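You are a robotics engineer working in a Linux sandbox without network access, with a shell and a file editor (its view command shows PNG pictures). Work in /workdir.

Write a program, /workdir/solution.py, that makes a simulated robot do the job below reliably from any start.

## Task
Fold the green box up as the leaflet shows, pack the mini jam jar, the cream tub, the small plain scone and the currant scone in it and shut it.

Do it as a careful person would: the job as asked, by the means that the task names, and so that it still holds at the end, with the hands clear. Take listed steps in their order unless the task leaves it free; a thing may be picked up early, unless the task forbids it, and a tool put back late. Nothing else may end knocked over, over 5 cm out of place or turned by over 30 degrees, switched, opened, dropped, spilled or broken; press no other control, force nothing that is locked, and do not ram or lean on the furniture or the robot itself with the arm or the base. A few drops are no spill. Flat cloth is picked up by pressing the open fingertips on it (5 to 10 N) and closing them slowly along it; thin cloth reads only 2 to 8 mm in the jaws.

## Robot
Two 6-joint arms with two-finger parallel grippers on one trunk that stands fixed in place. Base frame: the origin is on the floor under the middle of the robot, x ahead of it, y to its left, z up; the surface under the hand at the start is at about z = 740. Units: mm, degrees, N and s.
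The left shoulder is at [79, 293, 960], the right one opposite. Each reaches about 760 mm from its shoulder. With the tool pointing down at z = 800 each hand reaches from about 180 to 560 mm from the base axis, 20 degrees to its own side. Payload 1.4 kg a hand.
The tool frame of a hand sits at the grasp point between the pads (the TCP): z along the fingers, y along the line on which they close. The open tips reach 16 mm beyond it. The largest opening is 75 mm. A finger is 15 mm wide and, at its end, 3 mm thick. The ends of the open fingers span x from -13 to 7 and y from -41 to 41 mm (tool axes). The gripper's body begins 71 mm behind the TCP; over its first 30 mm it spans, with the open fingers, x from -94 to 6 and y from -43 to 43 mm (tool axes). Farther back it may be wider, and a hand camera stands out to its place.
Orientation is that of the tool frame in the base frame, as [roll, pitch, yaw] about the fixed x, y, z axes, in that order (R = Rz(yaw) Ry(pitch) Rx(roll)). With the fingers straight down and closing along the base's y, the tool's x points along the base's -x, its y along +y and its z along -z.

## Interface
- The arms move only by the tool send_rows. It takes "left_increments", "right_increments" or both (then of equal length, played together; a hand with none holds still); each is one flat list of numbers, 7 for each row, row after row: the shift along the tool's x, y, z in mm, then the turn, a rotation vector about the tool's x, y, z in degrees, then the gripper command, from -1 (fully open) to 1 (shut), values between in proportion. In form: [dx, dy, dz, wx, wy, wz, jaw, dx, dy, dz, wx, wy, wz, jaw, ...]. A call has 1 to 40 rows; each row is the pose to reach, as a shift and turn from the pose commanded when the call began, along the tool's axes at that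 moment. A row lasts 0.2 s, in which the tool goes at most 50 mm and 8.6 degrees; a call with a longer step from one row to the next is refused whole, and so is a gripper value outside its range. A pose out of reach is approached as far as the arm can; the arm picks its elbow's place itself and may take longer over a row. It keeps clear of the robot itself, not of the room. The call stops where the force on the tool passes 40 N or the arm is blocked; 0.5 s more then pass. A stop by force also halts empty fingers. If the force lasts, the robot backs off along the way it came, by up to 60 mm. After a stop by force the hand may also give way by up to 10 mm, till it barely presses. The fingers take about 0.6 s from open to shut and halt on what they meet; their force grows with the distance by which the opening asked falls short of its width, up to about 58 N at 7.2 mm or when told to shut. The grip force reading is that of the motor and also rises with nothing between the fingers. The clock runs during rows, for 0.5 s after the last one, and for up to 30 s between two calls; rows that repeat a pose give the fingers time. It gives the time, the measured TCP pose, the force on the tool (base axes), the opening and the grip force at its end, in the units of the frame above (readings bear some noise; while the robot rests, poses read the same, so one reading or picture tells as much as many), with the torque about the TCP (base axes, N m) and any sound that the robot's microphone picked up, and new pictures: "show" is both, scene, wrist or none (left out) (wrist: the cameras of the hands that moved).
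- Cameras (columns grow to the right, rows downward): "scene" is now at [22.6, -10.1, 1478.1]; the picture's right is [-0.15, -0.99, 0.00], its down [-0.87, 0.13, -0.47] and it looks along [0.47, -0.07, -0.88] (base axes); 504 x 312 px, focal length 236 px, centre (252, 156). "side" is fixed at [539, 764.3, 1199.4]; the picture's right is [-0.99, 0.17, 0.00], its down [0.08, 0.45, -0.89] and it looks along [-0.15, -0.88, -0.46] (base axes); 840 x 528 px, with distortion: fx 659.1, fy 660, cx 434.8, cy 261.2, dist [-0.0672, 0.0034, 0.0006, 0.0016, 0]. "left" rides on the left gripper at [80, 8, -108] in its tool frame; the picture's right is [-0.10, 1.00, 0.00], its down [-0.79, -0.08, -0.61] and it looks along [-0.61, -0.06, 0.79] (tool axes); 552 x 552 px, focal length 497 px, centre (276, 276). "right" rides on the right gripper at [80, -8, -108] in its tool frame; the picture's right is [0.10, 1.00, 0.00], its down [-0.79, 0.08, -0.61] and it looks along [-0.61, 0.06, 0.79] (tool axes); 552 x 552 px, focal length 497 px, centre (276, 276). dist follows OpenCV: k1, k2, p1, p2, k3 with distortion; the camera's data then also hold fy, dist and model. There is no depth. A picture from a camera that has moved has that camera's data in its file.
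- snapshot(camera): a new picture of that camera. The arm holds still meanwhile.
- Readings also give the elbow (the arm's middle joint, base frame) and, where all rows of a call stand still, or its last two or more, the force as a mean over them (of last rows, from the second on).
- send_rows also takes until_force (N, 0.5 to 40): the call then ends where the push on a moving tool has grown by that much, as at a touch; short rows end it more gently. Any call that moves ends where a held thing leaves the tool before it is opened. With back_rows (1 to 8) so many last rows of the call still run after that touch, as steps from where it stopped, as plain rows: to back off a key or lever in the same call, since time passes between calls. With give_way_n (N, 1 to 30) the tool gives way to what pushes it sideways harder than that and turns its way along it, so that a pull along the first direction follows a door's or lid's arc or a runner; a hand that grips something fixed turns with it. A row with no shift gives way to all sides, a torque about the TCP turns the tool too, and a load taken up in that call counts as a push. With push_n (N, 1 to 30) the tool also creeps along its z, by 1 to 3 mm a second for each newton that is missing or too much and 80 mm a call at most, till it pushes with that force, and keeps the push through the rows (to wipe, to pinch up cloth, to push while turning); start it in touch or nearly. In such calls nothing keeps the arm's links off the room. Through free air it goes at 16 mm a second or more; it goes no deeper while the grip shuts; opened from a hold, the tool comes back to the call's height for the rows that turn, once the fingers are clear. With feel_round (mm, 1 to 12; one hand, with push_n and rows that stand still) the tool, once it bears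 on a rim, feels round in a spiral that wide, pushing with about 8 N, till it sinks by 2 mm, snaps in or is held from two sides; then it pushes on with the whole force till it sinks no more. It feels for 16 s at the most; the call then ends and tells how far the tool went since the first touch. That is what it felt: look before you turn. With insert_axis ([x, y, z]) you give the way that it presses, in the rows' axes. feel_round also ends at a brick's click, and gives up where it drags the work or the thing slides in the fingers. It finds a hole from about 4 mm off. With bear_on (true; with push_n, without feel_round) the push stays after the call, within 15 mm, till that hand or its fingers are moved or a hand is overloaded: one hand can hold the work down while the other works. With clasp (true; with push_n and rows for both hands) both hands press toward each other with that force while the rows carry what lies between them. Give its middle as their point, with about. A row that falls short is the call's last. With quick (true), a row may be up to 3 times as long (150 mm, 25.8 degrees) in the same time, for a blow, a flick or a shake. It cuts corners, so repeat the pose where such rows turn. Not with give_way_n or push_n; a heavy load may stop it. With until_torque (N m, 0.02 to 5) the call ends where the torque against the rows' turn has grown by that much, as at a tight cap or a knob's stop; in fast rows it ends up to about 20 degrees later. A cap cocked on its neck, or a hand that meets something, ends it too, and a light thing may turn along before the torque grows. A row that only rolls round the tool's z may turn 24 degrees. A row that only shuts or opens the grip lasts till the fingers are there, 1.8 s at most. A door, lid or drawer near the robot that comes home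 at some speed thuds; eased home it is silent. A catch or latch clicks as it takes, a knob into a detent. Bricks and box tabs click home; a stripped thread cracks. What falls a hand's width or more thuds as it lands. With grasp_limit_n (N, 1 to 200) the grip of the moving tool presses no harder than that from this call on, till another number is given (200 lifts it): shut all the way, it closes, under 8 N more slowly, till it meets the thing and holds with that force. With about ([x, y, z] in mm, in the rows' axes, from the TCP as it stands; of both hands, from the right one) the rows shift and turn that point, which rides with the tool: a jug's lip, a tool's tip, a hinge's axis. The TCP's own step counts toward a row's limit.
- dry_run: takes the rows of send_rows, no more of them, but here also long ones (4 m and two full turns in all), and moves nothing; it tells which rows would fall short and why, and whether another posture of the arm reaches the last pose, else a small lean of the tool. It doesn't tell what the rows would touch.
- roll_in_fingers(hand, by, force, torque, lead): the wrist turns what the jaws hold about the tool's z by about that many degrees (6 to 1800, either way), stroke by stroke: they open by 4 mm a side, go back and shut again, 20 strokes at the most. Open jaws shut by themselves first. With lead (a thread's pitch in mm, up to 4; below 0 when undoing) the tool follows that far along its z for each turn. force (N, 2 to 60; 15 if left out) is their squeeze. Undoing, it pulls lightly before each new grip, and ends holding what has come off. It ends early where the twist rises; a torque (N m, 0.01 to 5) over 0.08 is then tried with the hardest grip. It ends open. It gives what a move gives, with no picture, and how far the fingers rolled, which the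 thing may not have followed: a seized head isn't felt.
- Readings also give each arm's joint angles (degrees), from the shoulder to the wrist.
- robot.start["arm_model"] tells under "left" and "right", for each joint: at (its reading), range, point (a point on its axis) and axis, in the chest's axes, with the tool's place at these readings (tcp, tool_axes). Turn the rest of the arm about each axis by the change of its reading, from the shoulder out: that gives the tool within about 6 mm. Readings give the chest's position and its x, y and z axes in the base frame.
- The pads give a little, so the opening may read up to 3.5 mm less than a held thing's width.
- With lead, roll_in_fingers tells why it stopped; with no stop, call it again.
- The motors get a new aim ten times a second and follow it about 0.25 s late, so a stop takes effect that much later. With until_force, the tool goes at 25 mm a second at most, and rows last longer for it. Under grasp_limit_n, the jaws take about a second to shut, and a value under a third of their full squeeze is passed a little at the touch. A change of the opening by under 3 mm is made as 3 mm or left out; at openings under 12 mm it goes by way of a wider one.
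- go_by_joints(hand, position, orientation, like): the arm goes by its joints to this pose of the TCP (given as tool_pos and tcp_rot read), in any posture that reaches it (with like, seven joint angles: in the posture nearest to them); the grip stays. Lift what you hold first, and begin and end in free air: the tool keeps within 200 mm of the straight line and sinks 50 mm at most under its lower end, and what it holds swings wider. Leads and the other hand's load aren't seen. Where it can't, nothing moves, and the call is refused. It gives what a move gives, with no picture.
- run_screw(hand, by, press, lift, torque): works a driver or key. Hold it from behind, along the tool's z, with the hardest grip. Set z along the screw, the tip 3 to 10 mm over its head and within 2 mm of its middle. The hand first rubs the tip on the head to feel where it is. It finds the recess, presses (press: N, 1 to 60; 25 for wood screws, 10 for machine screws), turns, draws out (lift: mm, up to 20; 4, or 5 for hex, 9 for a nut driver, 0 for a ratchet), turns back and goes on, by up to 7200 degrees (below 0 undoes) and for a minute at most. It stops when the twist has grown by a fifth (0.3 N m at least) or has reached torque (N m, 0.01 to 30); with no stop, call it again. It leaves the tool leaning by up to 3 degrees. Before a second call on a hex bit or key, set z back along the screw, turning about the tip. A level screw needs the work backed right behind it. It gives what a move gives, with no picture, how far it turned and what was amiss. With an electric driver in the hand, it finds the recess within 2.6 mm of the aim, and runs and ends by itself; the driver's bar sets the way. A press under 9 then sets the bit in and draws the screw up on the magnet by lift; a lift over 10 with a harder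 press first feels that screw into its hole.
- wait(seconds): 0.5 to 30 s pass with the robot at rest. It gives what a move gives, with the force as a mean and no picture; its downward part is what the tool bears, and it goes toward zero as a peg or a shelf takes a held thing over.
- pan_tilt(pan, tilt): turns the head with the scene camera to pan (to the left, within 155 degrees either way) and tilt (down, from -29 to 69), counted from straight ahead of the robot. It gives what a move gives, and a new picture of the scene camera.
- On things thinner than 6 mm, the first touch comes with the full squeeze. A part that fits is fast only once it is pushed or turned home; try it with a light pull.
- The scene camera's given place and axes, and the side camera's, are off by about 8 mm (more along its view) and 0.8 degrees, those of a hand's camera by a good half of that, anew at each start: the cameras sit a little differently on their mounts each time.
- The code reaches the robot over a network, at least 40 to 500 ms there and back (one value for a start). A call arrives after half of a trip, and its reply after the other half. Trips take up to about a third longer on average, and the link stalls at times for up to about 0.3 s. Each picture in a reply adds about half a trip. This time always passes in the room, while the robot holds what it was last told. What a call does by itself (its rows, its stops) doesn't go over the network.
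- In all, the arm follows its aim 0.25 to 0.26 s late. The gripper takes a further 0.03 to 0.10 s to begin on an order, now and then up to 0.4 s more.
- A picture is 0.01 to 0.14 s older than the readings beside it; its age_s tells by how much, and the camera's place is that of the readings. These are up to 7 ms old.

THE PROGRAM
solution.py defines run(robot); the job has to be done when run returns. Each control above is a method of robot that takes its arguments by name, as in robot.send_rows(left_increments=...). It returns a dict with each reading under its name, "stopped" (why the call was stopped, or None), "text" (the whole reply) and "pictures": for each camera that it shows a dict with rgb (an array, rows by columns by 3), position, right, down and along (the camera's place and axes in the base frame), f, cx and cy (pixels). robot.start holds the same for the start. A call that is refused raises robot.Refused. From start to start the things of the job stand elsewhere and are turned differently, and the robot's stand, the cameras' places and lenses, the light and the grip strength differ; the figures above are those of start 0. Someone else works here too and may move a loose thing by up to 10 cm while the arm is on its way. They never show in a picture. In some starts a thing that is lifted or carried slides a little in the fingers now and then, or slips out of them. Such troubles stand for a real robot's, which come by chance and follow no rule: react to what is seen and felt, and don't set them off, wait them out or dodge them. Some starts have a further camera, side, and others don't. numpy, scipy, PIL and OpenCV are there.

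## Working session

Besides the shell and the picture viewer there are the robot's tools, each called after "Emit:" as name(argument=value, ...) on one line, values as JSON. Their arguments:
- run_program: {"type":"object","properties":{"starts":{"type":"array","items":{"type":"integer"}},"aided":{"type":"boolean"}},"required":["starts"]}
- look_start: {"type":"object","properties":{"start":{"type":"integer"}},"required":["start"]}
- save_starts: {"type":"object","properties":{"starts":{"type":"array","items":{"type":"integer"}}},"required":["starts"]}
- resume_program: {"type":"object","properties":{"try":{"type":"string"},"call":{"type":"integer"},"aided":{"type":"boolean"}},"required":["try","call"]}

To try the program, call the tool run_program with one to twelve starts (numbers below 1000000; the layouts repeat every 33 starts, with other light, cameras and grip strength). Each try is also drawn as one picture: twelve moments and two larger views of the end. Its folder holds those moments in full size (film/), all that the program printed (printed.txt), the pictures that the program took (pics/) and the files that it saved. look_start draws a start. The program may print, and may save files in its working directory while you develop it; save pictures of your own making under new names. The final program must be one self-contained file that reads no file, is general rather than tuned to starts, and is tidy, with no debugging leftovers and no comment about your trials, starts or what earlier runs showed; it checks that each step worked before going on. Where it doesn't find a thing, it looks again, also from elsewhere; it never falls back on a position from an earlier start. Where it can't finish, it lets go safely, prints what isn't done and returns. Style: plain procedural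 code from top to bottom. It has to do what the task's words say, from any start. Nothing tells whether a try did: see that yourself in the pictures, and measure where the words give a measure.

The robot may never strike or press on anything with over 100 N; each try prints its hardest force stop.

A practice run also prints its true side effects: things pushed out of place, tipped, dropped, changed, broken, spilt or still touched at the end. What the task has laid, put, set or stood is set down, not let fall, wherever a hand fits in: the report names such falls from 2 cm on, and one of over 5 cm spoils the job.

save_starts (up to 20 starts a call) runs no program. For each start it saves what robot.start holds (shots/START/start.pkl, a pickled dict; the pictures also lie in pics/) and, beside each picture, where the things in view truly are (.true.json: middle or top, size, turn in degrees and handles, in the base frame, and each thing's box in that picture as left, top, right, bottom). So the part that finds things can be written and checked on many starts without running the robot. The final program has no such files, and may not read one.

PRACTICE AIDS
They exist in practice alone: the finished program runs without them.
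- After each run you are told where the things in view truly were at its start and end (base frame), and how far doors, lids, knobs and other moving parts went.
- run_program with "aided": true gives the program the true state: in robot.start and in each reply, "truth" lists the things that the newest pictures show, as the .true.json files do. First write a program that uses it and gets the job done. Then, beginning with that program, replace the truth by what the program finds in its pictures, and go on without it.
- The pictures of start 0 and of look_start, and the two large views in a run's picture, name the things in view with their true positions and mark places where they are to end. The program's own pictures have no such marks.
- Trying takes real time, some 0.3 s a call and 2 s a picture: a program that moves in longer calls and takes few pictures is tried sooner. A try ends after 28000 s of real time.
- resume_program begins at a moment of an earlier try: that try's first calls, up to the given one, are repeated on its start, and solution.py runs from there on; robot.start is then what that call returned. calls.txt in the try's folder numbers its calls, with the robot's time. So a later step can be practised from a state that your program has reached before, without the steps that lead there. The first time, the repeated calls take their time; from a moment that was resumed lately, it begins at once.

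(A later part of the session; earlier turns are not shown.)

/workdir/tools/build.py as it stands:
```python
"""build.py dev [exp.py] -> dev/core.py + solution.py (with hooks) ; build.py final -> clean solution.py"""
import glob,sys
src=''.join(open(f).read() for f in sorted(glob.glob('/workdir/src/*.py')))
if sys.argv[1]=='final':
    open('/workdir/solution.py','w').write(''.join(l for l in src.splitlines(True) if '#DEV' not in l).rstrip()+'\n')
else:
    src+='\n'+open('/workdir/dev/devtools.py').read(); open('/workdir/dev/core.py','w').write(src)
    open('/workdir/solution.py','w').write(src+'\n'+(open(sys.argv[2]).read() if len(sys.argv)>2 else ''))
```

```bash
cd /workdir && cat src/d_see.py src/e_find.py
```

```text
# ---------------------------------------------------------------- seeing the box

def given_camera(picture):
    view = Rotation.from_matrix(np.array([picture[k] for k in ("right", "down", "along")]).T)
    return TABLE_AXES @ (np.array(picture["position"]) - TABLE_ORIGIN), TABLE_AXES @ view.as_matrix()


def project(shot, points):
    local = (points - shot.eye) @ shot.view
    return local[..., :2] / np.maximum(local[..., 2:], 1) * shot.f + shot.centre


def rays(shot, pixels):
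    flat = (np.asarray(pixels, float) - shot.centre) / shot.f
    return np.concatenate([flat, np.ones_like(flat[..., :1])], -1) @ shot.view.T


def sample(image, pixels, outside=0.0):
    return ndimage.map_coordinates(image, [pixels[..., 1] - 0.5, pixels[..., 0] - 0.5], np.float32,
                                   order=1, cval=outside)


def aim_camera(shot):
    """Set a picture's camera by the estimate, and how its place and turn depend on the estimate."""
    slope = np.zeros((6, SIZE))
    if shot.camera == "scene":
        shot.eye, shot.view = shot.given[0] + S.x[HEAD][:3], turn(S.x[HEAD][3:]) @ shot.given[1]
        slope[:, HEAD] = np.eye(6)
    else:
        errors, (offset, view) = arm_errors(shot.camera), S.arm[shot.camera].mount
        place, axes, points, joint_axes, frames = chain(shot.camera, shot.joints, errors)
        shot.eye, shot.view = place + axes @ (offset + errors[26:29]), axes @ turn(errors[29:]) @ view
        turns = np.r_[joint_axes, [X, Y]]
        shifts = np.radians(np.cross(turns, shot.eye - np.r_[points, points[:1], points[:1]]))
        own = slope[:, ARM[shot.camera]:ARM[shot.camera] + 32]
        own[:, [0, 1, 2, 3, 4, 5, 24, 25]] = np.c_[shifts, turns].T
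        own[:3, 6:24] = np.hstack([np.eye(3), *frames[:5]])
        own[:3, 26:29] = own[3:, 29:] = axes
    shot.slope = slope


def cover(shot, mask, spheres):
    depths = (spheres[:, :3] - shot.eye) @ shot.view[:, 2]
    for centre, radius, depth in zip(project(shot, spheres[:, :3]), spheres[:, 3], depths):
        if depth > radius and abs(centre).max() < 3000:
            stretch = np.sqrt(1 + np.sum(((centre - shot.centre) / shot.f) ** 2))
            cv2.circle(mask, np.int32(centre).tolist(), int(radius * shot.f / depth * stretch), 1, -1)


def robot_mask(shot):
    """Where the robot's own parts hide the table in a picture."""
    mask = np.zeros(shot.rgb.shape[:2], np.uint8)
    for hand in HANDS:
        gap = S.reply[hand + "_finger_gap"]
        if hand != shot.camera:
            cover(shot, mask, body_spheres(hand, link_angles(hand), gap) + (0, 0, 0, 6))
            continue
        place, axes = true_pose(hand)
        parts = [[(8, y, z) for y in (-47, 47) for z in (-64, -80)] + [(-94, -47, -64), (-94, 47, -64)]]
        for s in (-1, 1):
            parts.append([(x, s * (gap / 2 + y), z) for x, thick, z in
                          ((8, 3, 16), (-5, 3, 16), (8, 25, -50), (8, 25, -66), (-94, 25, -50))
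                          for y in (0, thick)])
        for part in parts:
            hull = cv2.convexHull(np.int32(project(shot, place + np.array(part) @ axes.T)))
            cv2.fillConvexPoly(mask, hull, 1)
            cv2.polylines(mask, [hull], True, 1, 14 if S.arm[hand].mounted else 50)
    return mask


def take(camera, picture=None):
    """A new picture with its camera, its greenness and what hides parts of it."""
    picture = picture or call("snapshot", camera=camera)["pictures"][camera]
    shot = SimpleNamespace(camera=camera, rgb=np.asarray(picture["rgb"]), f=picture["f"],
                           centre=np.array([picture["cx"], picture["cy"]]), given=given_camera(picture),
                           joints=None if camera == "scene" else link_angles(camera))
    aim_camera(shot)
    smooth = cv2.GaussianBlur(shot.rgb.astype(np.float32), (0, 0), 0.7) + 4
    red, green, blue = smooth.transpose(2, 0, 1)
    shot.smooth = smooth
    shot.green = np.log(green / np.maximum(red, 0.9 * blue))
    shot.contrast = (green - red) / cv2.GaussianBlur(green, (0, 0), 8)
    shot.hidden = robot_mask(shot)
    return shot


def cast(eye, directions, frames):
    """How many lengths of each direction it is from the eye to each panel's nearer face."""
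    rotations, shifts = frames
    starts = np.einsum("ki,kij->kj", eye - shifts, rotations)[:, None]
    ways = directions @ rotations
    reach = (np.sign(starts[..., 2]) * CARD / 2 - starts[..., 2]) / (ways[..., 2] + 1e-9)
    hit = panel_at(starts + ways * reach[..., None]) == np.arange(len(NAMES))[:, None]
    return np.where(hit & (reach > 0), reach, np.inf)


def visible_edges(shot, frames):
    """The edge points that should show as a border of green: panels, points, pixels, normals."""
    rotations, shifts = frames[0][EDGE_PANEL], frames[1][EDGE_PANEL]
    middle = np.einsum("nij,nj->ni", rotations, EDGE_POINT) + shifts
    outward = np.einsum("nij,nj->ni", rotations, EDGE_NORMAL)
    face = rotations[:, :, 2] * np.sign(np.sum((shot.eye - middle) * rotations[:, :, 2], 1))[:, None]
    points = middle + face * CARD / 2
    pixels = project(shot, points)
    along = project(shot, points + np.cross(face, outward)) - pixels
    normals = along[:, ::-1] * (1, -1) / (np.linalg.norm(along, axis=1)[:, None] + 1e-9)
    spread = np.sum((project(shot, points + outward) - pixels) * normals, 1)
    normals *= np.sign(spread)[:, None]
    cut_width = np.sum((project(shot, points - face * CARD) - pixels) * normals, 1)
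    depth = (points - shot.eye) @ shot.view[:, 2]
    keep = (depth > 30) & (abs(spread) * depth > 0.15 * shot.f) & (sample(shot.hidden, pixels, 1) == 0)
    keep = np.flatnonzero(keep)
    open_view = cast(shot.eye, rays(shot, pixels[keep]), frames).min(0) > depth[keep] - 5
    beyond = cast(shot.eye, rays(shot, pixels[keep] + 1.5 * normals[keep]), frames).min(0)
    keep = keep[open_view & (np.isinf(beyond) | (EDGE_CUT[keep] & (cut_width[keep] > 2.5)))]
    return EDGE_PANEL[keep], points[keep], pixels[keep], normals[keep]


def edge_slopes(shot, x, frames, panels, points, pixels, normals):
    """How far each edge point moves along its normal with the camera, the box and each crease."""
    depth = (points - shot.eye) @ shot.view[:, 2]
    pull = np.c_[normals, -np.sum(normals * (pixels - shot.centre), 1) / shot.f]
    pull = (pull * (shot.f / depth)[:, None]) @ shot.view.T
    columns = [-pull, -np.radians(np.cross(points - shot.eye, pull)), pull[:, :2],
               np.radians(np.cross(points - (*x[BOX][:2], 0), pull))[:, 2:]]
    for k, name in enumerate(NAMES):
        _, point, axis, _ = PANELS[name]
        arm = points - (frames[0][k] @ (*point, 0) + frames[1][k])
        columns.append(np.radians(np.cross(arm, pull) @ (frames[0][k] @ axis)) * CARRIED[name][panels])
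    return np.column_stack(columns)


def find_borders(shot, pixels, normals, ranges):
    """How far along its normal from each pixel green ends; nan where it does not within range."""
    steps = np.arange(-int(ranges.max()) - 5, int(ranges.max()) + 6)
    line = pixels[:, None] + normals[:, None] * steps[:, None]
    green, contrast = sample(shot.green, line, np.nan), sample(shot.contrast, line, np.nan)
    inside = 2 if shot.camera == "scene" else 3
    fits = (green[:, 5 - inside:-5 - inside] > 0.13) & (np.minimum(green[:, 7:-3], green[:, 9:-1]) < 0.11)
    fits &= (sample(shot.hidden, line, 1)[:, 5:-5] == 0) & (abs(steps[5:-5]) <= ranges[:, None])
    drop = np.nan_to_num(contrast[:, 4:-6] - contrast[:, 6:-4])
    best = (drop * fits * (1 - 0.4 * abs(steps[5:-5]) / ranges[:, None])).argmax(1)
    best, rows = np.clip(best, 1, drop.shape[1] - 2), np.arange(len(pixels))
    before, peak, after = (drop[rows, best + k] for k in (-1, 0, 1))
    fine = np.clip((before - after) / np.minimum(2 * (before - 2 * peak + after), -1e-6), -0.5, 0.5)
    return np.where(fits[rows, best] & (peak > 0.04), steps[5:-5][best] + fine, np.nan)


def fit_box(shot, least=0.55):
    """Correct the whole estimate by the box's edges in a picture. Returns for each panel how many
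    of its edge points were met and how many should show, or None where the picture does not fit."""
    link = np.r_[shot.slope, np.eye(SIZE)[BOX.start:]]
    jitter = np.zeros(len(link))
    jitter[:6] = [0.2] * 3 + [0.03] * 3 if shot.camera == "scene" else [0.6] * 3 + [0.15] * 3
    prior = link @ S.cov @ link.T + np.diag(jitter ** 2)
    eye, view, change, unit = shot.eye, shot.view, np.zeros(len(link)), np.eye(len(link))
    for share in (2.5, 2, 1.5, 1, 0.7, 0.45, 0.3, 0.15, 0.07, 0, 0):
        x = np.r_[S.x[:BOX.start], S.x[BOX.start:] + change[6:]]
        shot.eye, shot.view = eye + change[:3], turn(change[3:6]) @ view
        frames = panel_frames(x)
        panels, points, pixels, normals = visible_edges(shot, frames)
        if len(panels) < 15:
            break
        slopes = edge_slopes(shot, x, frames, panels, points, pixels, normals)
        ranges = np.minimum(share * np.sqrt(np.sum(slopes @ prior * slopes, 1)), 40 * share) + 4
        offsets = find_borders(shot, pixels, normals, ranges)
        found = np.isfinite(offsets)
        slopes, ranges, target = slopes[found], ranges[found], offsets[found] + slopes[found] @ change
        for _ in range(4):
            miss = target - slopes @ change
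            weights = 1 / (1 + (4 * miss / ranges) ** 2) / (ranges / 2.5) ** 2
            information = slopes.T @ (slopes * weights[:, None])
            pull = np.linalg.solve(unit + information @ prior, slopes.T @ (weights * target))
            change = prior @ pull
    met = abs(offsets) < 2.5 if len(panels) >= 15 else np.zeros(0, bool)
    show_fit(shot, pixels, met, change, prior)  #DEV
    if met.sum() < max(15, least * len(met)):
        aim_camera(shot)
        return None
    gain = S.cov @ link.T
    S.x = S.x + gain @ pull
    S.cov = S.cov - gain @ np.linalg.solve(unit + information @ prior, information) @ gain.T
    S.cov = (S.cov + S.cov.T) / 2
    return {name: (met[panels == k].sum(), (panels == k).sum()) for k, name in enumerate(NAMES)}


def fit_fingertips(shot):
    """Find where a hand's camera sits from its open fingertips, seen against the green card."""
    hand, half = shot.camera, S.reply[shot.camera + "_finger_gap"] / 2 + 1.2
    offset, view = S.arm[hand].mount
    corners = np.array([(7.5, -half, 16), (7.5, half, 16)])

    def seen(errors):
        local = (corners - offset - errors[:3]) @ turn(errors[3:]) @ view
        return local[:, :2] / local[:, 2:] * shot.f + shot.centre

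    index = np.arange(26, 32) + ARM[hand]
    found = []
    for column, row in seen(S.x[index]).astype(int):
        window = shot.green[row - 50:row + 60, column - 45:column + 45]
        level = (np.percentile(window, 80) + np.percentile(window[-20:], 15)) / 2
        labels = ndimage.label(ndimage.binary_opening(window < level, np.ones((3, 3))))[0]
        finger = labels == np.bincount(labels[-1], minlength=2)[1:].argmax() + 1
        rows, columns = np.nonzero(finger)
        if len(rows) < 200 or rows.min() < 5 or finger[rows.min() + 8].sum() > 22:
            return False
        found.append((column - 44.5 + columns[rows < rows.min() + 4].mean(), row - 50 + rows.min()))
    for _ in range(2):
        slope = np.array([(seen(S.x[index] + e) - seen(S.x[index])).ravel() for e in np.eye(6)]).T
        gain = S.cov[:, index] @ slope.T
        gain = gain @ np.linalg.inv(slope @ gain[index] + 1.5 * np.eye(4))
        S.x = S.x + gain @ (found - seen(S.x[index])).ravel()
        S.cov = S.cov - gain @ slope @ S.cov[index]
    log("fingertips", hand, np.ravel(found), (found - seen(S.x[index])).ravel(), S.x[index])  #DEV
    S.arm[hand].mounted = True
    return True


# ---------------------------------------------------------------- seeing the table

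# Radius and height of each kind of thing, the height of its coloured top, and the grip for it.
KINDS = {"jar": (21.5, 42, 38, 20), "tub": (26, 35, 33, 10), "scone": (24.5, 36, 30, 4)}
THINGS = {"jar": "jar", "tub": "tub", "first scone": "scone", "second scone": "scone"}
# Each thing's place in the box, back row first, and how far the hand has to lean there.
SLOTS_IN_BOX = {"first scone": ((-52, 22), 42), "second scone": ((15, 23), 42),
                "tub": ((50, -21), 24), "jar": ((-19, -23), 24)}
CELL = 4.0
TABLE = np.stack(np.meshgrid(np.arange(-700, 700, CELL), np.arange(100, 900, CELL)), -1)


def disc(radius, cell):
    steps = np.arange(-int(radius / cell) - 1, int(radius / cell) + 2) * cell
    return np.clip((radius - np.hypot(*np.meshgrid(steps, steps))) / cell + 0.5, 0, 1).astype(np.float32)


def summed(image, kernel):
    return cv2.filter2D(np.float32(image), -1, kernel, borderType=cv2.BORDER_CONSTANT)


def plan_view(shot, places, z):
    """A picture laid out at a height: its red and its yellow beyond the wood's, and what shows."""
    pixels = project(shot, np.dstack([places, np.full(places.shape[:2], z)]))
    blur = 2 / (places[0, 1, 0] - places[0, 0, 0])
    red, green, blue = (cv2.GaussianBlur(sample(shot.smooth[..., k], pixels, 100), (0, 0), blur)
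                        for k in range(3))
    red, yellow, seen = np.log(red / green), np.log(green / blue), sample(shot.hidden, pixels, 1) == 0
    wood = seen & (red > 0.08) & (red < 0.42) & (yellow > 0.28)
    tint = (np.median(red[wood]), np.median(yellow[wood])) if wood.mean() > 0.1 else (0.25, 0.5)
    view = SimpleNamespace(red=red - tint[0], yellow=yellow - tint[1], seen=seen)
    view.wood = seen & (abs(view.red + 0.04) < 0.11) & (abs(view.yellow) < 0.15)
    view.card = seen & (sample(shot.green, pixels) > 0.13) & (view.yellow > -0.5)
    return view


def thing_scores(shot, kind, places):
    """How well the top of a thing of this kind fits at each place, up to 1."""
    radius, _, top, _ = KINDS[kind]
    cell = places[0, 1, 0] - places[0, 0, 0]
    view = plan_view(shot, places, top)
    if kind == "tub":
        match = np.clip((-view.red - view.yellow - 0.85) / 0.15, 0, 1)
    elif kind == "jar":
        match = np.clip((view.red - view.yellow - 0.2) / 0.15, 0, 1) * (view.red > -0.06)
    else:
        plain = view.wood & (view.red > -0.06)
        around = summed(view.red * plain, disc(80, cell)) / (summed(plain, disc(80, cell)) + 1)
        match = np.clip((view.red - around - 0.01) / 0.06, 0, 1) * (view.yellow > -0.13) * (view.red < 0.3)
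        radius -= 3
    match = match * view.seen
    clutter = view.seen & ~view.wood & (summed(view.card, disc(7, cell)) < 0.5)

    def share(image, inner, outer, least):
        parts = [summed(a, disc(outer, cell)) - (summed(a, disc(inner, cell)) if inner else 0)
                 for a in (image, view.seen)]
        return parts[0] / np.maximum(parts[1], least * np.pi * (outer ** 2 - inner ** 2) / cell ** 2)

    return (share(match, 0, radius, 0.7) - share(match, radius + 3, radius + 16, 0.5)
            - 0.8 * share(clutter, radius + 22, radius + 50, 0.5))


def spot_things(shot, kind, places, count, least):
    """The best places for so many things of a kind."""
    scores, found = thing_scores(shot, kind, places), []
    while len(found) < count and scores.max() > least:
        best = places[np.unravel_index(scores.argmax(), scores.shape)]
        away = np.linalg.norm(places - best, axis=2)
        weights = np.maximum(scores - 0.85 * scores.max(), 0) * (away < 15)
        found.append(np.tensordot(weights, places) / weights.sum())
        scores[away < 42] = 0
    return found


def find_blank(shot):
    """The place and turn at which the flat blank covers the picture's green best, and how well."""
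    view = plan_view(shot, TABLE, CARD)
    green = np.where(view.card, 1.0, -1.0 * view.seen)
    steps = np.arange(-81, 82) * CELL
    square, best = np.stack(np.meshgrid(steps, steps), -1), (0, None)
    for yaw in range(-180, 180, 3):
        shape = np.float32(panel_at(turned(square, -yaw)) >= 0)
        scores = summed(green, shape) / shape.sum()
        if scores.max() > best[0]:
            best = (scores.max(), (*TABLE[np.unravel_index(scores.argmax(), scores.shape)], yaw))
    return best


def on_blank(places, box, margin):
    """Which cells of the table's map lie within a margin of the flat blank."""
    inside = panel_at(turned(places - box[:2], -box[2])) >= 0
    return ndimage.distance_transform_edt(~inside) * CELL < margin


def map_room(shot):
    """Map how far each place is from the table's edges and from whatever else stands on it."""
    view = plan_view(shot, TABLE, 0)
    free = view.wood | on_blank(TABLE, S.x[BOX], 16)
    for place in S.things.values():
        shadow = shot.eye[:2] + (place - shot.eye[:2]) * shot.eye[2] / (shot.eye[2] - 20)
        free |= np.linalg.norm(TABLE - shadow, axis=2) < 52
    taken = ndimage.binary_opening(~free, np.ones((2, 2)))
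    taken = ndimage.binary_closing(np.pad(taken, 9, "edge"), disc(28, CELL) > 0.5)[9:-9, 9:-9]
    S.floor_room = ndimage.distance_transform_edt(~taken) * CELL
    front = int(np.percentile(np.argmax(~taken[:, 100:250], axis=0), 70))
    S.table_front = TABLE[front, 0, 1]
    taken[:front + 8] = False
    S.air_room = ndimage.distance_transform_edt(~(taken & ~ndimage.binary_dilation(~view.seen))) * CELL


def room(distances, places):
    cells = (np.asarray(places)[..., :2] - TABLE[0, 0]) / CELL
    return ndimage.map_coordinates(distances, [cells[..., 1:], cells[..., :1]], order=1, mode="nearest")[..., 0]
```

```bash
cd /workdir && cat src/f_carry.py; cat exp/e9.py; cat dev/devtools.py; cat tools/x.sh tools/lg.sh
```

```text
# ---------------------------------------------------------------- going about and looking

HEAD_TILT = 58


def eased(hand, p):
    """The pose, leant toward the hand's shoulder as far as its reach asks."""
    way = S.arm[hand].links[0][:2] - p[:2]
    for extra in range(0, 60, 5):
        leant = p.copy()
        leant[4:6] += extra * way / np.linalg.norm(way)
        if reaches(hand, leant, margin=6):
            return leant
    return p


def route(hand, p, height):
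    """Poses that lead up to a height, across, and down to a pose."""
    start, end = (changed(q, z=max(q[2], height)) for q in (here(hand), p))
    count = int(np.linalg.norm(end[:3] - start[:3]) / 80) + 2
    return [eased(hand, q) for q in np.linspace(start, end, count)] + [p]


def travel(hand, p, height=175):
    return move(hand, *route(hand, p, height), step=40, spin=7)


def rest_pose(hand):
    return pose(SIDE[hand] * 490, 215, 205, SIDE[hand] * -30, gap=75)


def rest(*hands):
    """Take hands out of the head camera's view of the table."""
    paths = {hand: route(hand, rest_pose(hand), 175) for hand in hands or HANDS
             if np.linalg.norm((here(hand) - rest_pose(hand))[:3]) > 30}
    if paths:
        move_both(paths, step=40, spin=7)


def viewpoint(hand, target, height, yaw, lean=(0, 0), sight=(-78, 0, 124)):
    """A pose, with the fingertips at a height, from which a hand's camera sees a point."""
    way = S.arm[hand].links[0][:2] - target[:2]
    for extra in range(0, 55, 5):
        p = pose(*target, yaw, lean + extra * way / np.linalg.norm(way), 75)
        axes = tool_pose(p)[1]
        ray = axes @ sight
        eye = target + ray * (height - target[2] + (axes @ (78, 0, -124))[2]) / ray[2]
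        p[:3] = eye + axes @ (-78, 0, 124)
        if ray[2] < -30 and reaches(hand, p, margin=7):
            return p
    return None


def look(*cameras):
    """Correct the estimate by new pictures. Returns the last one that fitted, if any."""
    fitted = None
    for camera in cameras:
        shot = take(camera)
        if camera != "scene" and not S.arm[camera].mounted and fit_fingertips(shot):
            shot = take(camera)
        fitted = shot if fit_box(shot) else fitted
    compare()  #DEV
    return fitted


def look_from(hand, point, height, yaw, lean=(0, 0), over=130):
    """Look at a point of the box with a hand's camera. The yaw is for the right hand."""
    s = SIDE[hand]
    p = viewpoint(hand, on_box(pose(*point))[:3], height, s * yaw, np.multiply(lean, (s, 1)))
    if p is None:
        return None
    travel(hand, p, max(over, height))
    return look(hand)


def locate_blank():
    """Find the flat blank with the head camera."""
    rest()
    for _ in range(3):
        shot = take("scene")
        score, box = find_blank(shot)
        if score > 0.5:
            expect(BOX, box, [8, 8, 2], afresh=True)
            fit_box(shot)
            compare()  #DEV
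            return shot
    raise Failed("the flat box is not to be seen")


def calibrate(hand, views):
    """Learn an arm's errors from pictures of the flat blank in several postures."""
    s, turn_of = SIDE[hand], S.x[BOX][2]
    seen = [look_from(hand, (*turned((s * x, y), -turn_of) + (0, 45), 0), height, yaw, lean)
            for x, y, height, yaw, lean in views]
    if sum(shot is not None for shot in seen) < len(views) // 2:
        raise Failed(f"the {hand} hand's camera does not find the box")


# ---------------------------------------------------------------- picking and placing

TIPS_UP = 12


def spot_all(shot, names):
    """Note where the named things stand. Returns the names of those that did not show."""
    missing = []
    for kind in KINDS:
        wanted = [name for name in names if THINGS[name] == kind]
        known = [S.things[name] for name in S.things if THINGS[name] == kind and name not in wanted]
        found = spot_things(shot, kind, TABLE, len(wanted) + len(known), 0.35) if wanted else []
        found = [p for p in found if all(np.linalg.norm(p - q) > 35 for q in known)][:len(wanted)]
        if len(found) == 2 and wanted[0] in S.things:
            found.sort(key=lambda p: np.linalg.norm(p - S.things[wanted[0]]))
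        S.things.update(zip(wanted, found))
        missing += wanted[len(found):]
    log("spotted", {n: S.things[n].round() for n in names if n not in missing}, missing)  #DEV
    return missing


def find_things(names):
    """Find things with the head camera, turning it to either side if need be."""
    rest()
    missing = spot_all(take("scene"), names)
    for pan in (25, -25, 0) if missing else ():
        shot = take("scene", call("pan_tilt", pan=pan, tilt=HEAD_TILT)["pictures"]["scene"])
        missing = spot_all(shot, missing)
    if missing:
        raise Failed(f"the {missing[0]} is not to be seen")


def spot_closely(hand, name, span, least):
    """Where a thing stands by a hand's camera, within a span of where it is thought to be."""
    steps = np.arange(-span - 75, span + 75, 1.5)
    places = S.things[name] + np.stack(np.meshgrid(steps, steps), -1)
    found = spot_things(take(hand), THINGS[name], places, 2, least)
    others = [S.things[other] for other in S.things if other != name]
    found = [p for p in found if abs(p - S.things[name]).max() < span
             and all(np.linalg.norm(p - q) > 25 for q in others)]
    log("close", name, [p - S.things[name] for p in found], found)  #DEV
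    return found[0] if found else None


def grasp_pose(place, yaw, lean, gap=75, z=TIPS_UP):
    """Jaws round an upright thing, the hand leaning toward its camera."""
    ahead = turned((0, 12 * np.tan(np.radians(lean - 21))), yaw)
    return pose(*place + ahead, z, yaw, turned((0, -lean), yaw), gap)


def crowding(hand, p, name):
    """By how many mm a hand in a pose comes too near to anything but the named thing."""
    joints, margin = joints_for(hand, p)
    if margin < 5 or not reaches(hand, changed(p, (0, 0, 50))):
        return np.inf
    spheres = body_spheres(hand, joints, p[6])
    centres, radii = spheres[:-7, :3], spheres[:-7, 3]
    if platform_room(spheres) < 12:
        return np.inf
    gaps = [np.hypot(room(S.air_room, centres), np.maximum(centres[:, 2] - 145, 0)) - 12]
    gaps += [np.hypot(np.maximum(np.linalg.norm(centres[:, :2] - place, axis=1) - 26, 0),
                      np.maximum(centres[:, 2] - 42, 0)) - 6
             for other, place in S.things.items() if other != name]
    if crease("back") > 45:
        local = abs(turned(centres[:, :2] - S.x[BOX][:2], -S.x[BOX][2]))
        gaps.append(np.linalg.norm(np.maximum(np.c_[local, centres[:, 2]] - (110, 65, 70), 0), axis=1) - 8)
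    return sum(max((radii - gap).max(), 0) for gap in gaps)


def best_grasp(name, place, hands, leans):
    """Cost, hand, yaw and lean of the best way to hold a thing at a place."""
    options = []
    for hand in hands:
        out = place - S.arm[hand].links[0][:2]
        heading = np.degrees(np.arctan2(-out[0], out[1]))
        options += [(crowding(hand, grasp_pose(place, heading + twist, lean), name) + abs(twist) / 20
                     + abs(lean - 22) / 15 + np.linalg.norm(out) / 200, hand, heading + twist, lean)
                    for twist in (0, 20, -20, 45, -45, 70, -70, 90, -90) for lean in leans]
    return min(options)


def holds(hand, name):
    return S.reply[hand + "_finger_gap"] > 22 and S.reply[hand + "_finger_gap"] < 66


def set_jaws(hand, gap, **options):
    move(hand, *[changed(here(hand), gap=gap)] * 6, **options)


def pick(name, hands, leans):
    """Take a thing up, looking for it anew if it has gone. Returns the hand and its lean."""
    for attempt in range(6):
        if attempt:
            find_things([name])
        cost, hand, yaw, lean = best_grasp(name, S.things[name], hands, leans)
        log("grasp", name, round(cost, 1), hand, round(yaw), lean)  #DEV
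        if np.isinf(cost):
            return None
        rest(OTHER[hand])
        view = viewpoint(hand, np.r_[S.things[name], 30], 150, yaw, sight=(-45, 0, 124))
        travel(hand, view)
        place = spot_closely(hand, name, 60, 0.3)
        if place is None:
            continue
        S.things[name], p = place, grasp_pose(place, yaw, lean)
        if np.isinf(crowding(hand, p, name)):
            continue
        travel(hand, changed(p, z=58), 100)
        if spot_closely(hand, name, 14, 0.2) is None:
            continue
        move(hand, p, step=12)
        if tip(hand)[2] < TIPS_UP + 8:
            set_jaws(hand, 0, grasp_limit_n=KINDS[THINGS[name]][3])
            state(hand, "closed " + name)  #DEV
            move(hand, changed(p, z=58, gap=0), step=12)
            if holds(hand, name):
                return hand, lean
        set_jaws(hand, 75, grasp_limit_n=200)
    raise Failed(f"the {name} could not be picked up")


def put(hand, name, p, height):
    """Carry the held thing over at a height and set it down. Returns whether it came along."""
    if not move(hand, *route(hand, changed(p, z=height, gap=0), height), step=22, spin=5):
        call("wait", seconds=1)
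    if holds(hand, name):
        move(hand, *route(hand, changed(p, z=height, gap=0), height), changed(p, (0, 0, -1), gap=0), step=12)
    arrived = holds(hand, name)
    state(hand, "put " + name)  #DEV
    set_jaws(hand, 2 * KINDS[THINGS[name]][0] + 11, grasp_limit_n=200)
    move(hand, eased(hand, changed(here(hand), z=max(height, 70))), step=20)
    return arrived


# ---------------------------------------------------------------- making room

OUTLINE = EDGE_POINT[EDGE_CUT][::3, :2]
# Where leaning grippers come low while they fold: half width, and from and to in y.
WORK_ZONES = ((405, -95, 150), (330, -190, 225))


def blank_crowding(box):
    """How badly the flat blank, and the hands that work on it, fit at a place."""
    points = turned(OUTLINE, box[2]) + box[:2]
    hands = np.array([(-300, 30), (300, 30), (-175, 185), (175, 185)]) + box[:2]
    return (np.sum(np.maximum(22 - room(S.air_room, points), 0) ** 2)
            + np.sum(np.maximum(PLATFORM_Y + 10 - points[:, 1], 0) ** 2)
            + np.sum(np.maximum((80, 80, 40, 40) - room(S.air_room, hands), 0) ** 2))


def choose_site():
    sites = [np.array([x, y, 0.0]) for x in range(-120, 81, 10) for y in range(395, 411, 5)]
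    return min(sites, key=lambda b: blank_crowding(b) + 0.05 * b[0] ** 2 + 0.5 * (b[1] - 400) ** 2)


def next_stage(box, site):
    """Where to drag the blank next on its way to the site."""
    way = np.r_[site[:2] - box[:2], wrap(site[2] - box[2])]
    stages = np.ceil(max(np.linalg.norm(way[:2]) / 60, abs(way[2]) / 16))
    if stages <= 1:
        return box + way
    shifts = [np.array([x, y, 0]) for x in range(-40, 41, 10) for y in range(-40, 41, 10)]
    return box + way / stages + min(shifts, key=lambda d: blank_crowding(box + way / stages + d) + d @ d)


def in_the_way(site, margin):
    """The cells of the table's map that the blank crosses on its way or that the folding needs."""
    box, cells = S.x[BOX], on_blank(TABLE, S.x[BOX], margin + 30)
    for _ in range(14):
        box = next_stage(box, site)
        cells |= on_blank(TABLE, box, margin + 35)
    x, y = (TABLE - site[:2]).transpose(2, 0, 1)
    for half, near, far in WORK_ZONES:
        cells |= (abs(x) < half + margin) & (y > near - margin) & (y < far + margin)
    return cells


def park(name, barred, lean_wanted):
    """Move a thing to the nearest free place from which it can be packed."""
    for _ in range(4):
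        held = pick(name, HANDS, (0, 12, 22, 32, 42, 50))
        if held is None:
            raise Failed(f"the {name} is out of reach")
        hand, lean = held
        places = TABLE[::3, ::3].reshape(-1, 2)
        costs = np.linalg.norm(places - S.things[name], axis=1) / 10 + 1000 * barred[::3, ::3].ravel()
        costs += 5 * np.maximum(60 - room(S.floor_room, places), 0) + np.maximum(100 - room(S.air_room, places), 0)
        span = np.linalg.norm(places - S.arm[hand].links[0][:2], axis=1)
        costs += np.maximum(span - 500 - 3.5 * min(lean, lean_wanted), 0) + np.maximum(340 - places[:, 1], 0)
        for other in S.things.keys() - {name}:
            costs += 3 * np.maximum(110 - np.linalg.norm(places - S.things[other], axis=1), 0)
        options = [(best_grasp(name, places[k], [hand], [lean]), k) for k in np.argsort(costs)[:48:6]]
        (_, _, yaw, _), k = min(options, key=lambda option: option[0][0] + costs[option[1]])
        log("park", name, places[k], round(costs[k]))  #DEV
        if put(hand, name, grasp_pose(places[k], yaw, lean), 70):
            S.things[name] = places[k]
            return
        find_things([name])
    raise Failed(f"the {name} could not be moved")


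def clear_site(site):
    """Move the things that are in the way of the folding."""
    for _ in range(8):
        find_things(list(THINGS))
        needed = in_the_way(site, 0)
        names = [name for name in THINGS if room(1.0 * needed, S.things[name]) > 0.5]
        if not names:
            return
        name = min(names, key=lambda n: best_grasp(n, S.things[n], HANDS, (22, 42))[0])
        park(name, in_the_way(site, 18), SLOTS_IN_BOX[name][1])
    raise Failed("there is no room to fold the box")


def drag(goal):
    """Slide the blank with a pressing fingertip of each hand. It follows them only in part."""
    box = S.x[BOX].copy()
    spots = [np.array(p) for p in ((-165, 0), (165, 0), (0, 195), (0, -65), (-60, 70), (60, 70))]
    strokes = {hand: [] for hand in HANDS}
    for hand in HANDS:
        for spot in spots:
            a, b = turned(spot, box[2]) + box[:2], turned(spot, goal[2]) + goal[:2]
            ends = [eased(hand, pose(*q, 3, 0, (SIDE[hand] * 25, 0))) for q in (a - 0.2 * (b - a), b + 0.3 * (b - a))]
            if min(a[1], b[1]) > S.table_front + 25 and all(crowding(hand, q, None) < 12 for q in ends):
                strokes[hand].append(ends)
    options = [(left, right) for left in strokes["left"] for right in strokes["right"]
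               if min(right[k][0] - left[k][0] for k in (0, 1)) > 60]
    if not options:
        raise Failed("the hands do not reach the flat box")
    pair = dict(zip(HANDS, max(options, key=lambda o: np.linalg.norm((o[0][0] - o[1][0])[:2]))))
    move_both({hand: route(hand, changed(a, z=12), 120) for hand, (a, b) in pair.items()}, step=35, spin=7)
    move_both({hand: [a, changed(a, push=-7 * Z)] for hand, (a, b) in pair.items()}, step=8)
    pull = {hand: 3.5 * (b - a)[:3] / max(np.linalg.norm((b - a)[:3]), 10) - 7 * Z for hand, (a, b) in pair.items()}
    count = int(max(np.linalg.norm((b - a)[:3]) for a, b in pair.values()) / 9) + 2
    move_both({hand: [changed(q, push=pull[hand]) for q in np.linspace(a, b, count)] + [changed(b, push=-7 * Z)]
               for hand, (a, b) in pair.items()}, step=12)
    move_both({hand: [b, changed(b, z=40)] for hand, (a, b) in pair.items()}, step=15)
    log("dragged", box, "->", goal)  #DEV


def bring_blank(site):
    """Drag the blank to the site, with its lid away from the robot."""
    for attempt in range(22):
        locate_blank()
        slack = 1 + attempt // 8
        if np.linalg.norm(S.x[BOX][:2] - site[:2]) < 9 * slack and abs(wrap(S.x[BOX][2])) < 3 * slack:
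            S.x[BOX.start + 2] = wrap(S.x[BOX][2])
            return
        clear_site(site)
        drag(next_stage(S.x[BOX], site))
    raise Failed("the flat box could not be slid into place")


def get_ready():
    """Look round, learn the arms' errors, and lay the blank out with room about it."""
    for hand in HANDS:
        jump(hand, rest_pose(hand))
    call("pan_tilt", pan=0, tilt=HEAD_TILT)
    locate_blank()
    for hand in HANDS:
        calibrate(hand, ((0, 20, 150, 0, (0, 0)), (60, -25, 110, 70, (0, 0)), (110, 15, 100, 0, (20, -10)),
                         (0, -35, 90, 100, (0, -15)), (80, 105, 100, -30, (10, -25))))
        rest(hand)
    shot = locate_blank()
    find_things(list(THINGS))
    map_room(shot)
    site = choose_site()
    log("site", site)  #DEV
    save("cal")  #DEV
    bring_blank(site)
    clear_site(site)


def run(robot):
    restore(robot,'/workdir/runs/072_start2/back.pkl'); SHOW[0]=False; fold_front_wall(); save('front'); site=np.array([0,388,0.]); fold_left(site); save('left'); fold_right(site); save('right'); lock_sides(); save('box')
# development hooks, appended to the build
import pickle, os
np.set_printoptions(suppress=True, linewidth=220, precision=1)
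LOG = open('log.txt', 'a') if 'runs' in os.getcwd() else None
TRUTH = {}
SHOW = [True]
def log(*a): print(f'#{getattr(S, "calls", 0)}', *a, file=LOG, flush=True)
def note_truth(r):
    extra = [k for k in r if not k.startswith(('left', 'right', 'chest', 'head')) and k not in ('clock', 'stopped', 'text', 'pictures', 'truth', 'taken', 'arm_model', 'stops so far')]
    if extra: log('EXTRA', {k: r[k] for k in extra})
    for l in r.get('text', '').split('\n'):
        if any(w in l for w in ('sound', 'click', 'thud', 'heard', 'microphone')): log('TEXT', l[:200])
    if r.get('truth') and r.get('pictures'):
        TRUTH.clear(); TRUTH.update({t['name']: t for t in r['truth']})
def short(n): return ''.join(w[0] if w in ('left', 'right') else w[:2].capitalize() for w in n.replace(' wall', '').replace('lid wing', 'wing').replace(' flap', '').split())
def truth(tag=''):
    b = TRUTH.get('green box')
    log(tag, 'TRUTH', ' '.join(f"{short(n[10:])}={t['now']:.0f}" for n, t in sorted(TRUTH.items()) if 'now' in t and abs(t['now']) > 0.7), b and (-b['centre'][1], b['centre'][0], b['centre'][2], b['yaw'] + 90, b['tilt']))
def estimate(tag=''):
    log(tag, 'EST', ' '.join(f"{short(n)}={crease(n):.0f}" for n in sorted(CREASE) if abs(crease(n)) > 0.7), S.x[BOX])
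def state(h, tag=''):
    log(tag, h[0], 'tip', to_box(tip(h)), 'err', tip(h) - here(h)[:3], 'F', TABLE_AXES @ S.reply[h + '_force'], 'gap', S.reply[h + '_finger_gap'], S.reply.get('sound', ''))
def show_fit(shot, pixels, met, change, prior):
    if not SHOW[0]: return
    log('fit', shot.camera, f'{met.sum()}/{len(met)}', change[:9])
    im = shot.rgb[..., ::-1].copy(); im[shot.hidden > 0] //= 2
    for p, m in zip(pixels, met): cv2.circle(im, (int(p[0]), int(p[1])), 1, (0, 255, 255) if m else (0, 0, 255), -1)
    os.makedirs('fit', exist_ok=True); cv2.imwrite(f'fit/{S.calls:03d}_{shot.camera}.jpg', im)
def save(name):
    pickle.dump({k: v for k, v in S.__dict__.items() if k not in ('robot', 'reply')}, open(name + '.pkl', 'wb')); log('SAVED', name)
def restore(robot, path):
    S.__dict__.update(pickle.load(open(path, 'rb'))); S.robot, S.reply = robot, robot.start
    if len(S.x) < SIZE: S.x = np.insert(S.x, 73, 0); S.cov = np.insert(np.insert(S.cov, 73, 0, 0), 73, 0, 1)
    for a in S.arm.values(): a.goal = np.r_[a.goal, np.zeros(12 - len(a.goal))]
def fold_state(**angles):
    x = S.x.copy()
    for k, v in angles.items():
        for n in CREASE:
            if n == k.replace('_', ' ') or n.endswith(' ' + k.replace('_', ' ')) and k not in ('front', 'back'): x[CREASE[n]] = v
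    return x
_G = np.array([(a, b, 0) for a in np.arange(-240, 241, 5.) for b in np.arange(-127, 310, 5.)]); _K = panel_at(_G); _G, _K = np.r_[_G[_K >= 0], EDGE_POINT], np.r_[_K[_K >= 0], EDGE_PANEL]
def panel_cloud(x):
    R, t = panel_frames(x); return np.einsum('nij,nj->ni', R[_K], _G) + t[_K]
def spheres_at(h, p):
    j, m = joints_for(h, p); return body_spheres(h, j, p[6]), m
def clear_panels(sp, x, skip=(), ignore=0, at=None):
    P = panel_cloud(x); k = np.array([not any(NAMES[i] == s for s in skip) for i in range(len(NAMES))])[_K]
    if ignore: sp = sp[np.linalg.norm(sp[:, :3] - at, axis=1) > ignore]
    d = np.linalg.norm(sp[:, None, :3] - P[k][None], axis=2) - sp[:, 3:] - 1.5; i = np.unravel_index(d.argmin(), d.shape)
    return round(d[i]), NAMES[_K[k][i[1]]]
def clear_arms(a, b): return round((np.linalg.norm(a[:, None, :3] - b[None, :, :3], axis=2) - a[:, None, 3] - b[None, :, 3]).min())
def offline(box=(0, 390, 0)):
    import types
    set_up(types.SimpleNamespace(start=pickle.load(open('/workdir/shots/2/start.pkl', 'rb')))); S.x[BOX] = box
def peek(tag='', cam='side'):
    seen = {}
    for c in cam.split('+'): call('snapshot', camera=c); seen.update(TRUTH)
    TRUTH.update(seen); truth(tag)

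def note_move(plans):
    if LOG is None: return
    with open('moves.txt', 'a') as f:
        for h in plans:
            a = S.arm[h]; c = solve_joints(h, *a.command, a.joints)[0]
            print(SIDE[h], *np.r_[a.goal, a.joints, c, read_joints(h), a.way, S.reply[h + '_force']].round(3), file=f)
from scipy.spatial import ConvexHull
def _hull(v): return ConvexHull(np.array(v, float)).equations
def _box(x, y, z): return _hull([(a, b, c) for a in x for b in y for c in z])
_FINGER = {'tip': _hull([(x, y, z) for z, xs, t in ((16, (-4, 7.5), 2.5), (-8, (-26, 7.5), 6.5)) for x in xs for y in (0, t)]),
           'finger': _hull([(x, y, z) for z, xs, t in ((-8, (-26, 7.5), 6.5), (-29, (-45, 7.5), 15)) for x in xs for y in (0, t)]),
           'root': _hull([(x, y, z) for z, xs, t in ((-29, (-45, 7.5), 15), (-50, (-93, 7.5), 23), (-66, (-93, 7.5), 23)) for x in xs for y in (0, t)])}
_BODY = {'plate': _box((-94, 7), (-43, 43), (-80, -66)), 'motor': _box((-70, -12), (-29, 29), (-200, -80)), 'strut': _box((-12, 75), (-12, 12), (-120, -104)), 'camera': _box((70, 104), (-24, 24), (-127, -88))}
def grip_clear(p, x, skip=(), parts=None):
    "least distances of the gripper's parts to panels and table: list of (distance, part, panel)"
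    place, axes = tool_pose(p); keep = ~np.isin(_K, [NAMES.index(s) for s in skip]); L = (panel_cloud(x)[keep] - place) @ axes; K = _K[keep]; out = []
    F = np.c_[L[:, 0], abs(L[:, 1]) - p[6] / 2, L[:, 2]]
    for group, Q in ((_FINGER, F), (_BODY, L)):
        for name, eq in group.items():
            d = (Q @ eq[:, :3].T + eq[:, 3]).max(1) - 1.5
            for k in np.unique(K[d < 30]): out.append((round(d[K == k].min()), name, short(NAMES[k])))
    for name, v in (('root', [(-93, s * (p[6] / 2 + 23), -50) for s in (-1, 1)]), ('plate', [(a, b, -66) for a in (-94, 7) for b in (-43, 43)]), ('camera', [(a, b, c) for a in (70, 104) for b in (-24, 24) for c in (-127, -88)])):
        out.append((round((place + np.array(v) @ axes.T)[:, 2].min()), name, 'table'))
    return sorted(out)
def platform_clear(sp):
    sp = sp[:-7]; d = np.c_[np.maximum(sp[:, 1] - np.where(sp[:, 2] > 60, 160, 140), 0), np.maximum(sp[:, 2] - 125, 0)]
    return round((np.linalg.norm(d, axis=1) - sp[:, 3]).min())
def report(h, p, x, tag='', other=None, under=6):
    sp, m = spheres_at(h, p); seen = {}
    for d, part, panel in grip_clear(p, x):
        if d < under: seen.setdefault((part, panel), d)
    print(tag, f'j{m:.0f} pl{platform_clear(sp)}', '' if other is None else f'arm{clear_arms(sp, other)}', ' '.join(f'{a}/{b}:{d}' for (a, b), d in seen.items()))

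def cheat(h=None, off=(0, 0)):
    "set the estimate from the truth"
    peek('cheat', 'side+scene'); b = TRUTH['green box']; rock = b['tilt']
    S.x[BOX] = (-b['centre'][1] + off[0], b['centre'][0] - 61.5 * (1 - cos(rock)) + off[1], b['yaw'] + 90); S.x[CREASE['floor']] = rock
    for n, t in TRUTH.items():
        k = n[10:].replace(' wall top', ' top').replace(' wall', '').replace('lid wing', 'wing').replace(' flap', '').replace('lid tuck', 'tuck')
        if 'now' in t and k in CREASE: S.x[CREASE[k]] = t['now']
        elif 'now' in t: log('UNKNOWN', n)

def true_name(n): return n[10:].replace(' wall top', ' top').replace(' wall', '').replace('lid wing', 'wing').replace(' flap', '').replace('lid tuck', 'tuck')
def compare(tag=''):
    "estimate against the truth of the newest picture"
    b = TRUTH.get('green box'); out = []; T = {true_name(n): t['now'] for n, t in TRUTH.items() if 'now' in t and n.startswith('green box')}
    if b: T['floor'] = b['tilt']; out.append(f"d{S.x[BOX] - (-b['centre'][1], b['centre'][0] - 61.5 * (1 - cos(b['tilt'])), b['yaw'] + 90)}")
    out += [f"{short(n)}={crease(n):.0f}" + (f"/{T[n]:.0f}" if n in T and abs(T[n] - crease(n)) > 1.5 else '' if n in T else '?') for n in NAMES if abs(crease(n)) > 1.5 or abs(T.get(n, 0)) > 1.5]
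    log('CMP', tag, S.x[BOX], *out)
_KEPT = {}
def keep_truth(merge=False):
    if merge: TRUTH.update({k: v for k, v in _KEPT.items() if k not in TRUTH})
    _KEPT.clear(); _KEPT.update(TRUTH)
def peek(tag='', cam='scene'):
    if 'truth' not in S.robot.start: return
    seen = {}
    for c in cam.split('+'): call('snapshot', camera=c); seen.update(TRUTH)
    TRUTH.update(seen); truth(tag)

def note_room(h, p):
    sp = spheres_at(h, p)[0]; a = platform_clear(sp); b = clear_arms(sp, spheres_at(OTHER[h], S.arm[OTHER[h]].goal)[0])
    if a < 12 or b < 10: log('TIGHT', h, 'platform', a, 'arms', b, p[:7])
#!/bin/bash
# x.sh [exp.py] : build dev solution (src + dev hooks + optional experiment that redefines run)
cd /workdir; python3 tools/build.py dev $1
#!/bin/bash
d=$(ls -dt /workdir/runs/*/ | head -1); echo $d; cut -c1-240 $d/log.txt | sed 's/  */ /g; s/\[ /[/g; s/ \]/]/g; s/\.0,/,/g' | awk '/TRUTH/{sub(/^#[0-9]+ /,""); sub(/TRUTH/,""); printf " |%s", $0; next}{printf "\n%s",$0}' | grep . | tail -n ${1:-200}; tail -4 $d/printed.txt
```

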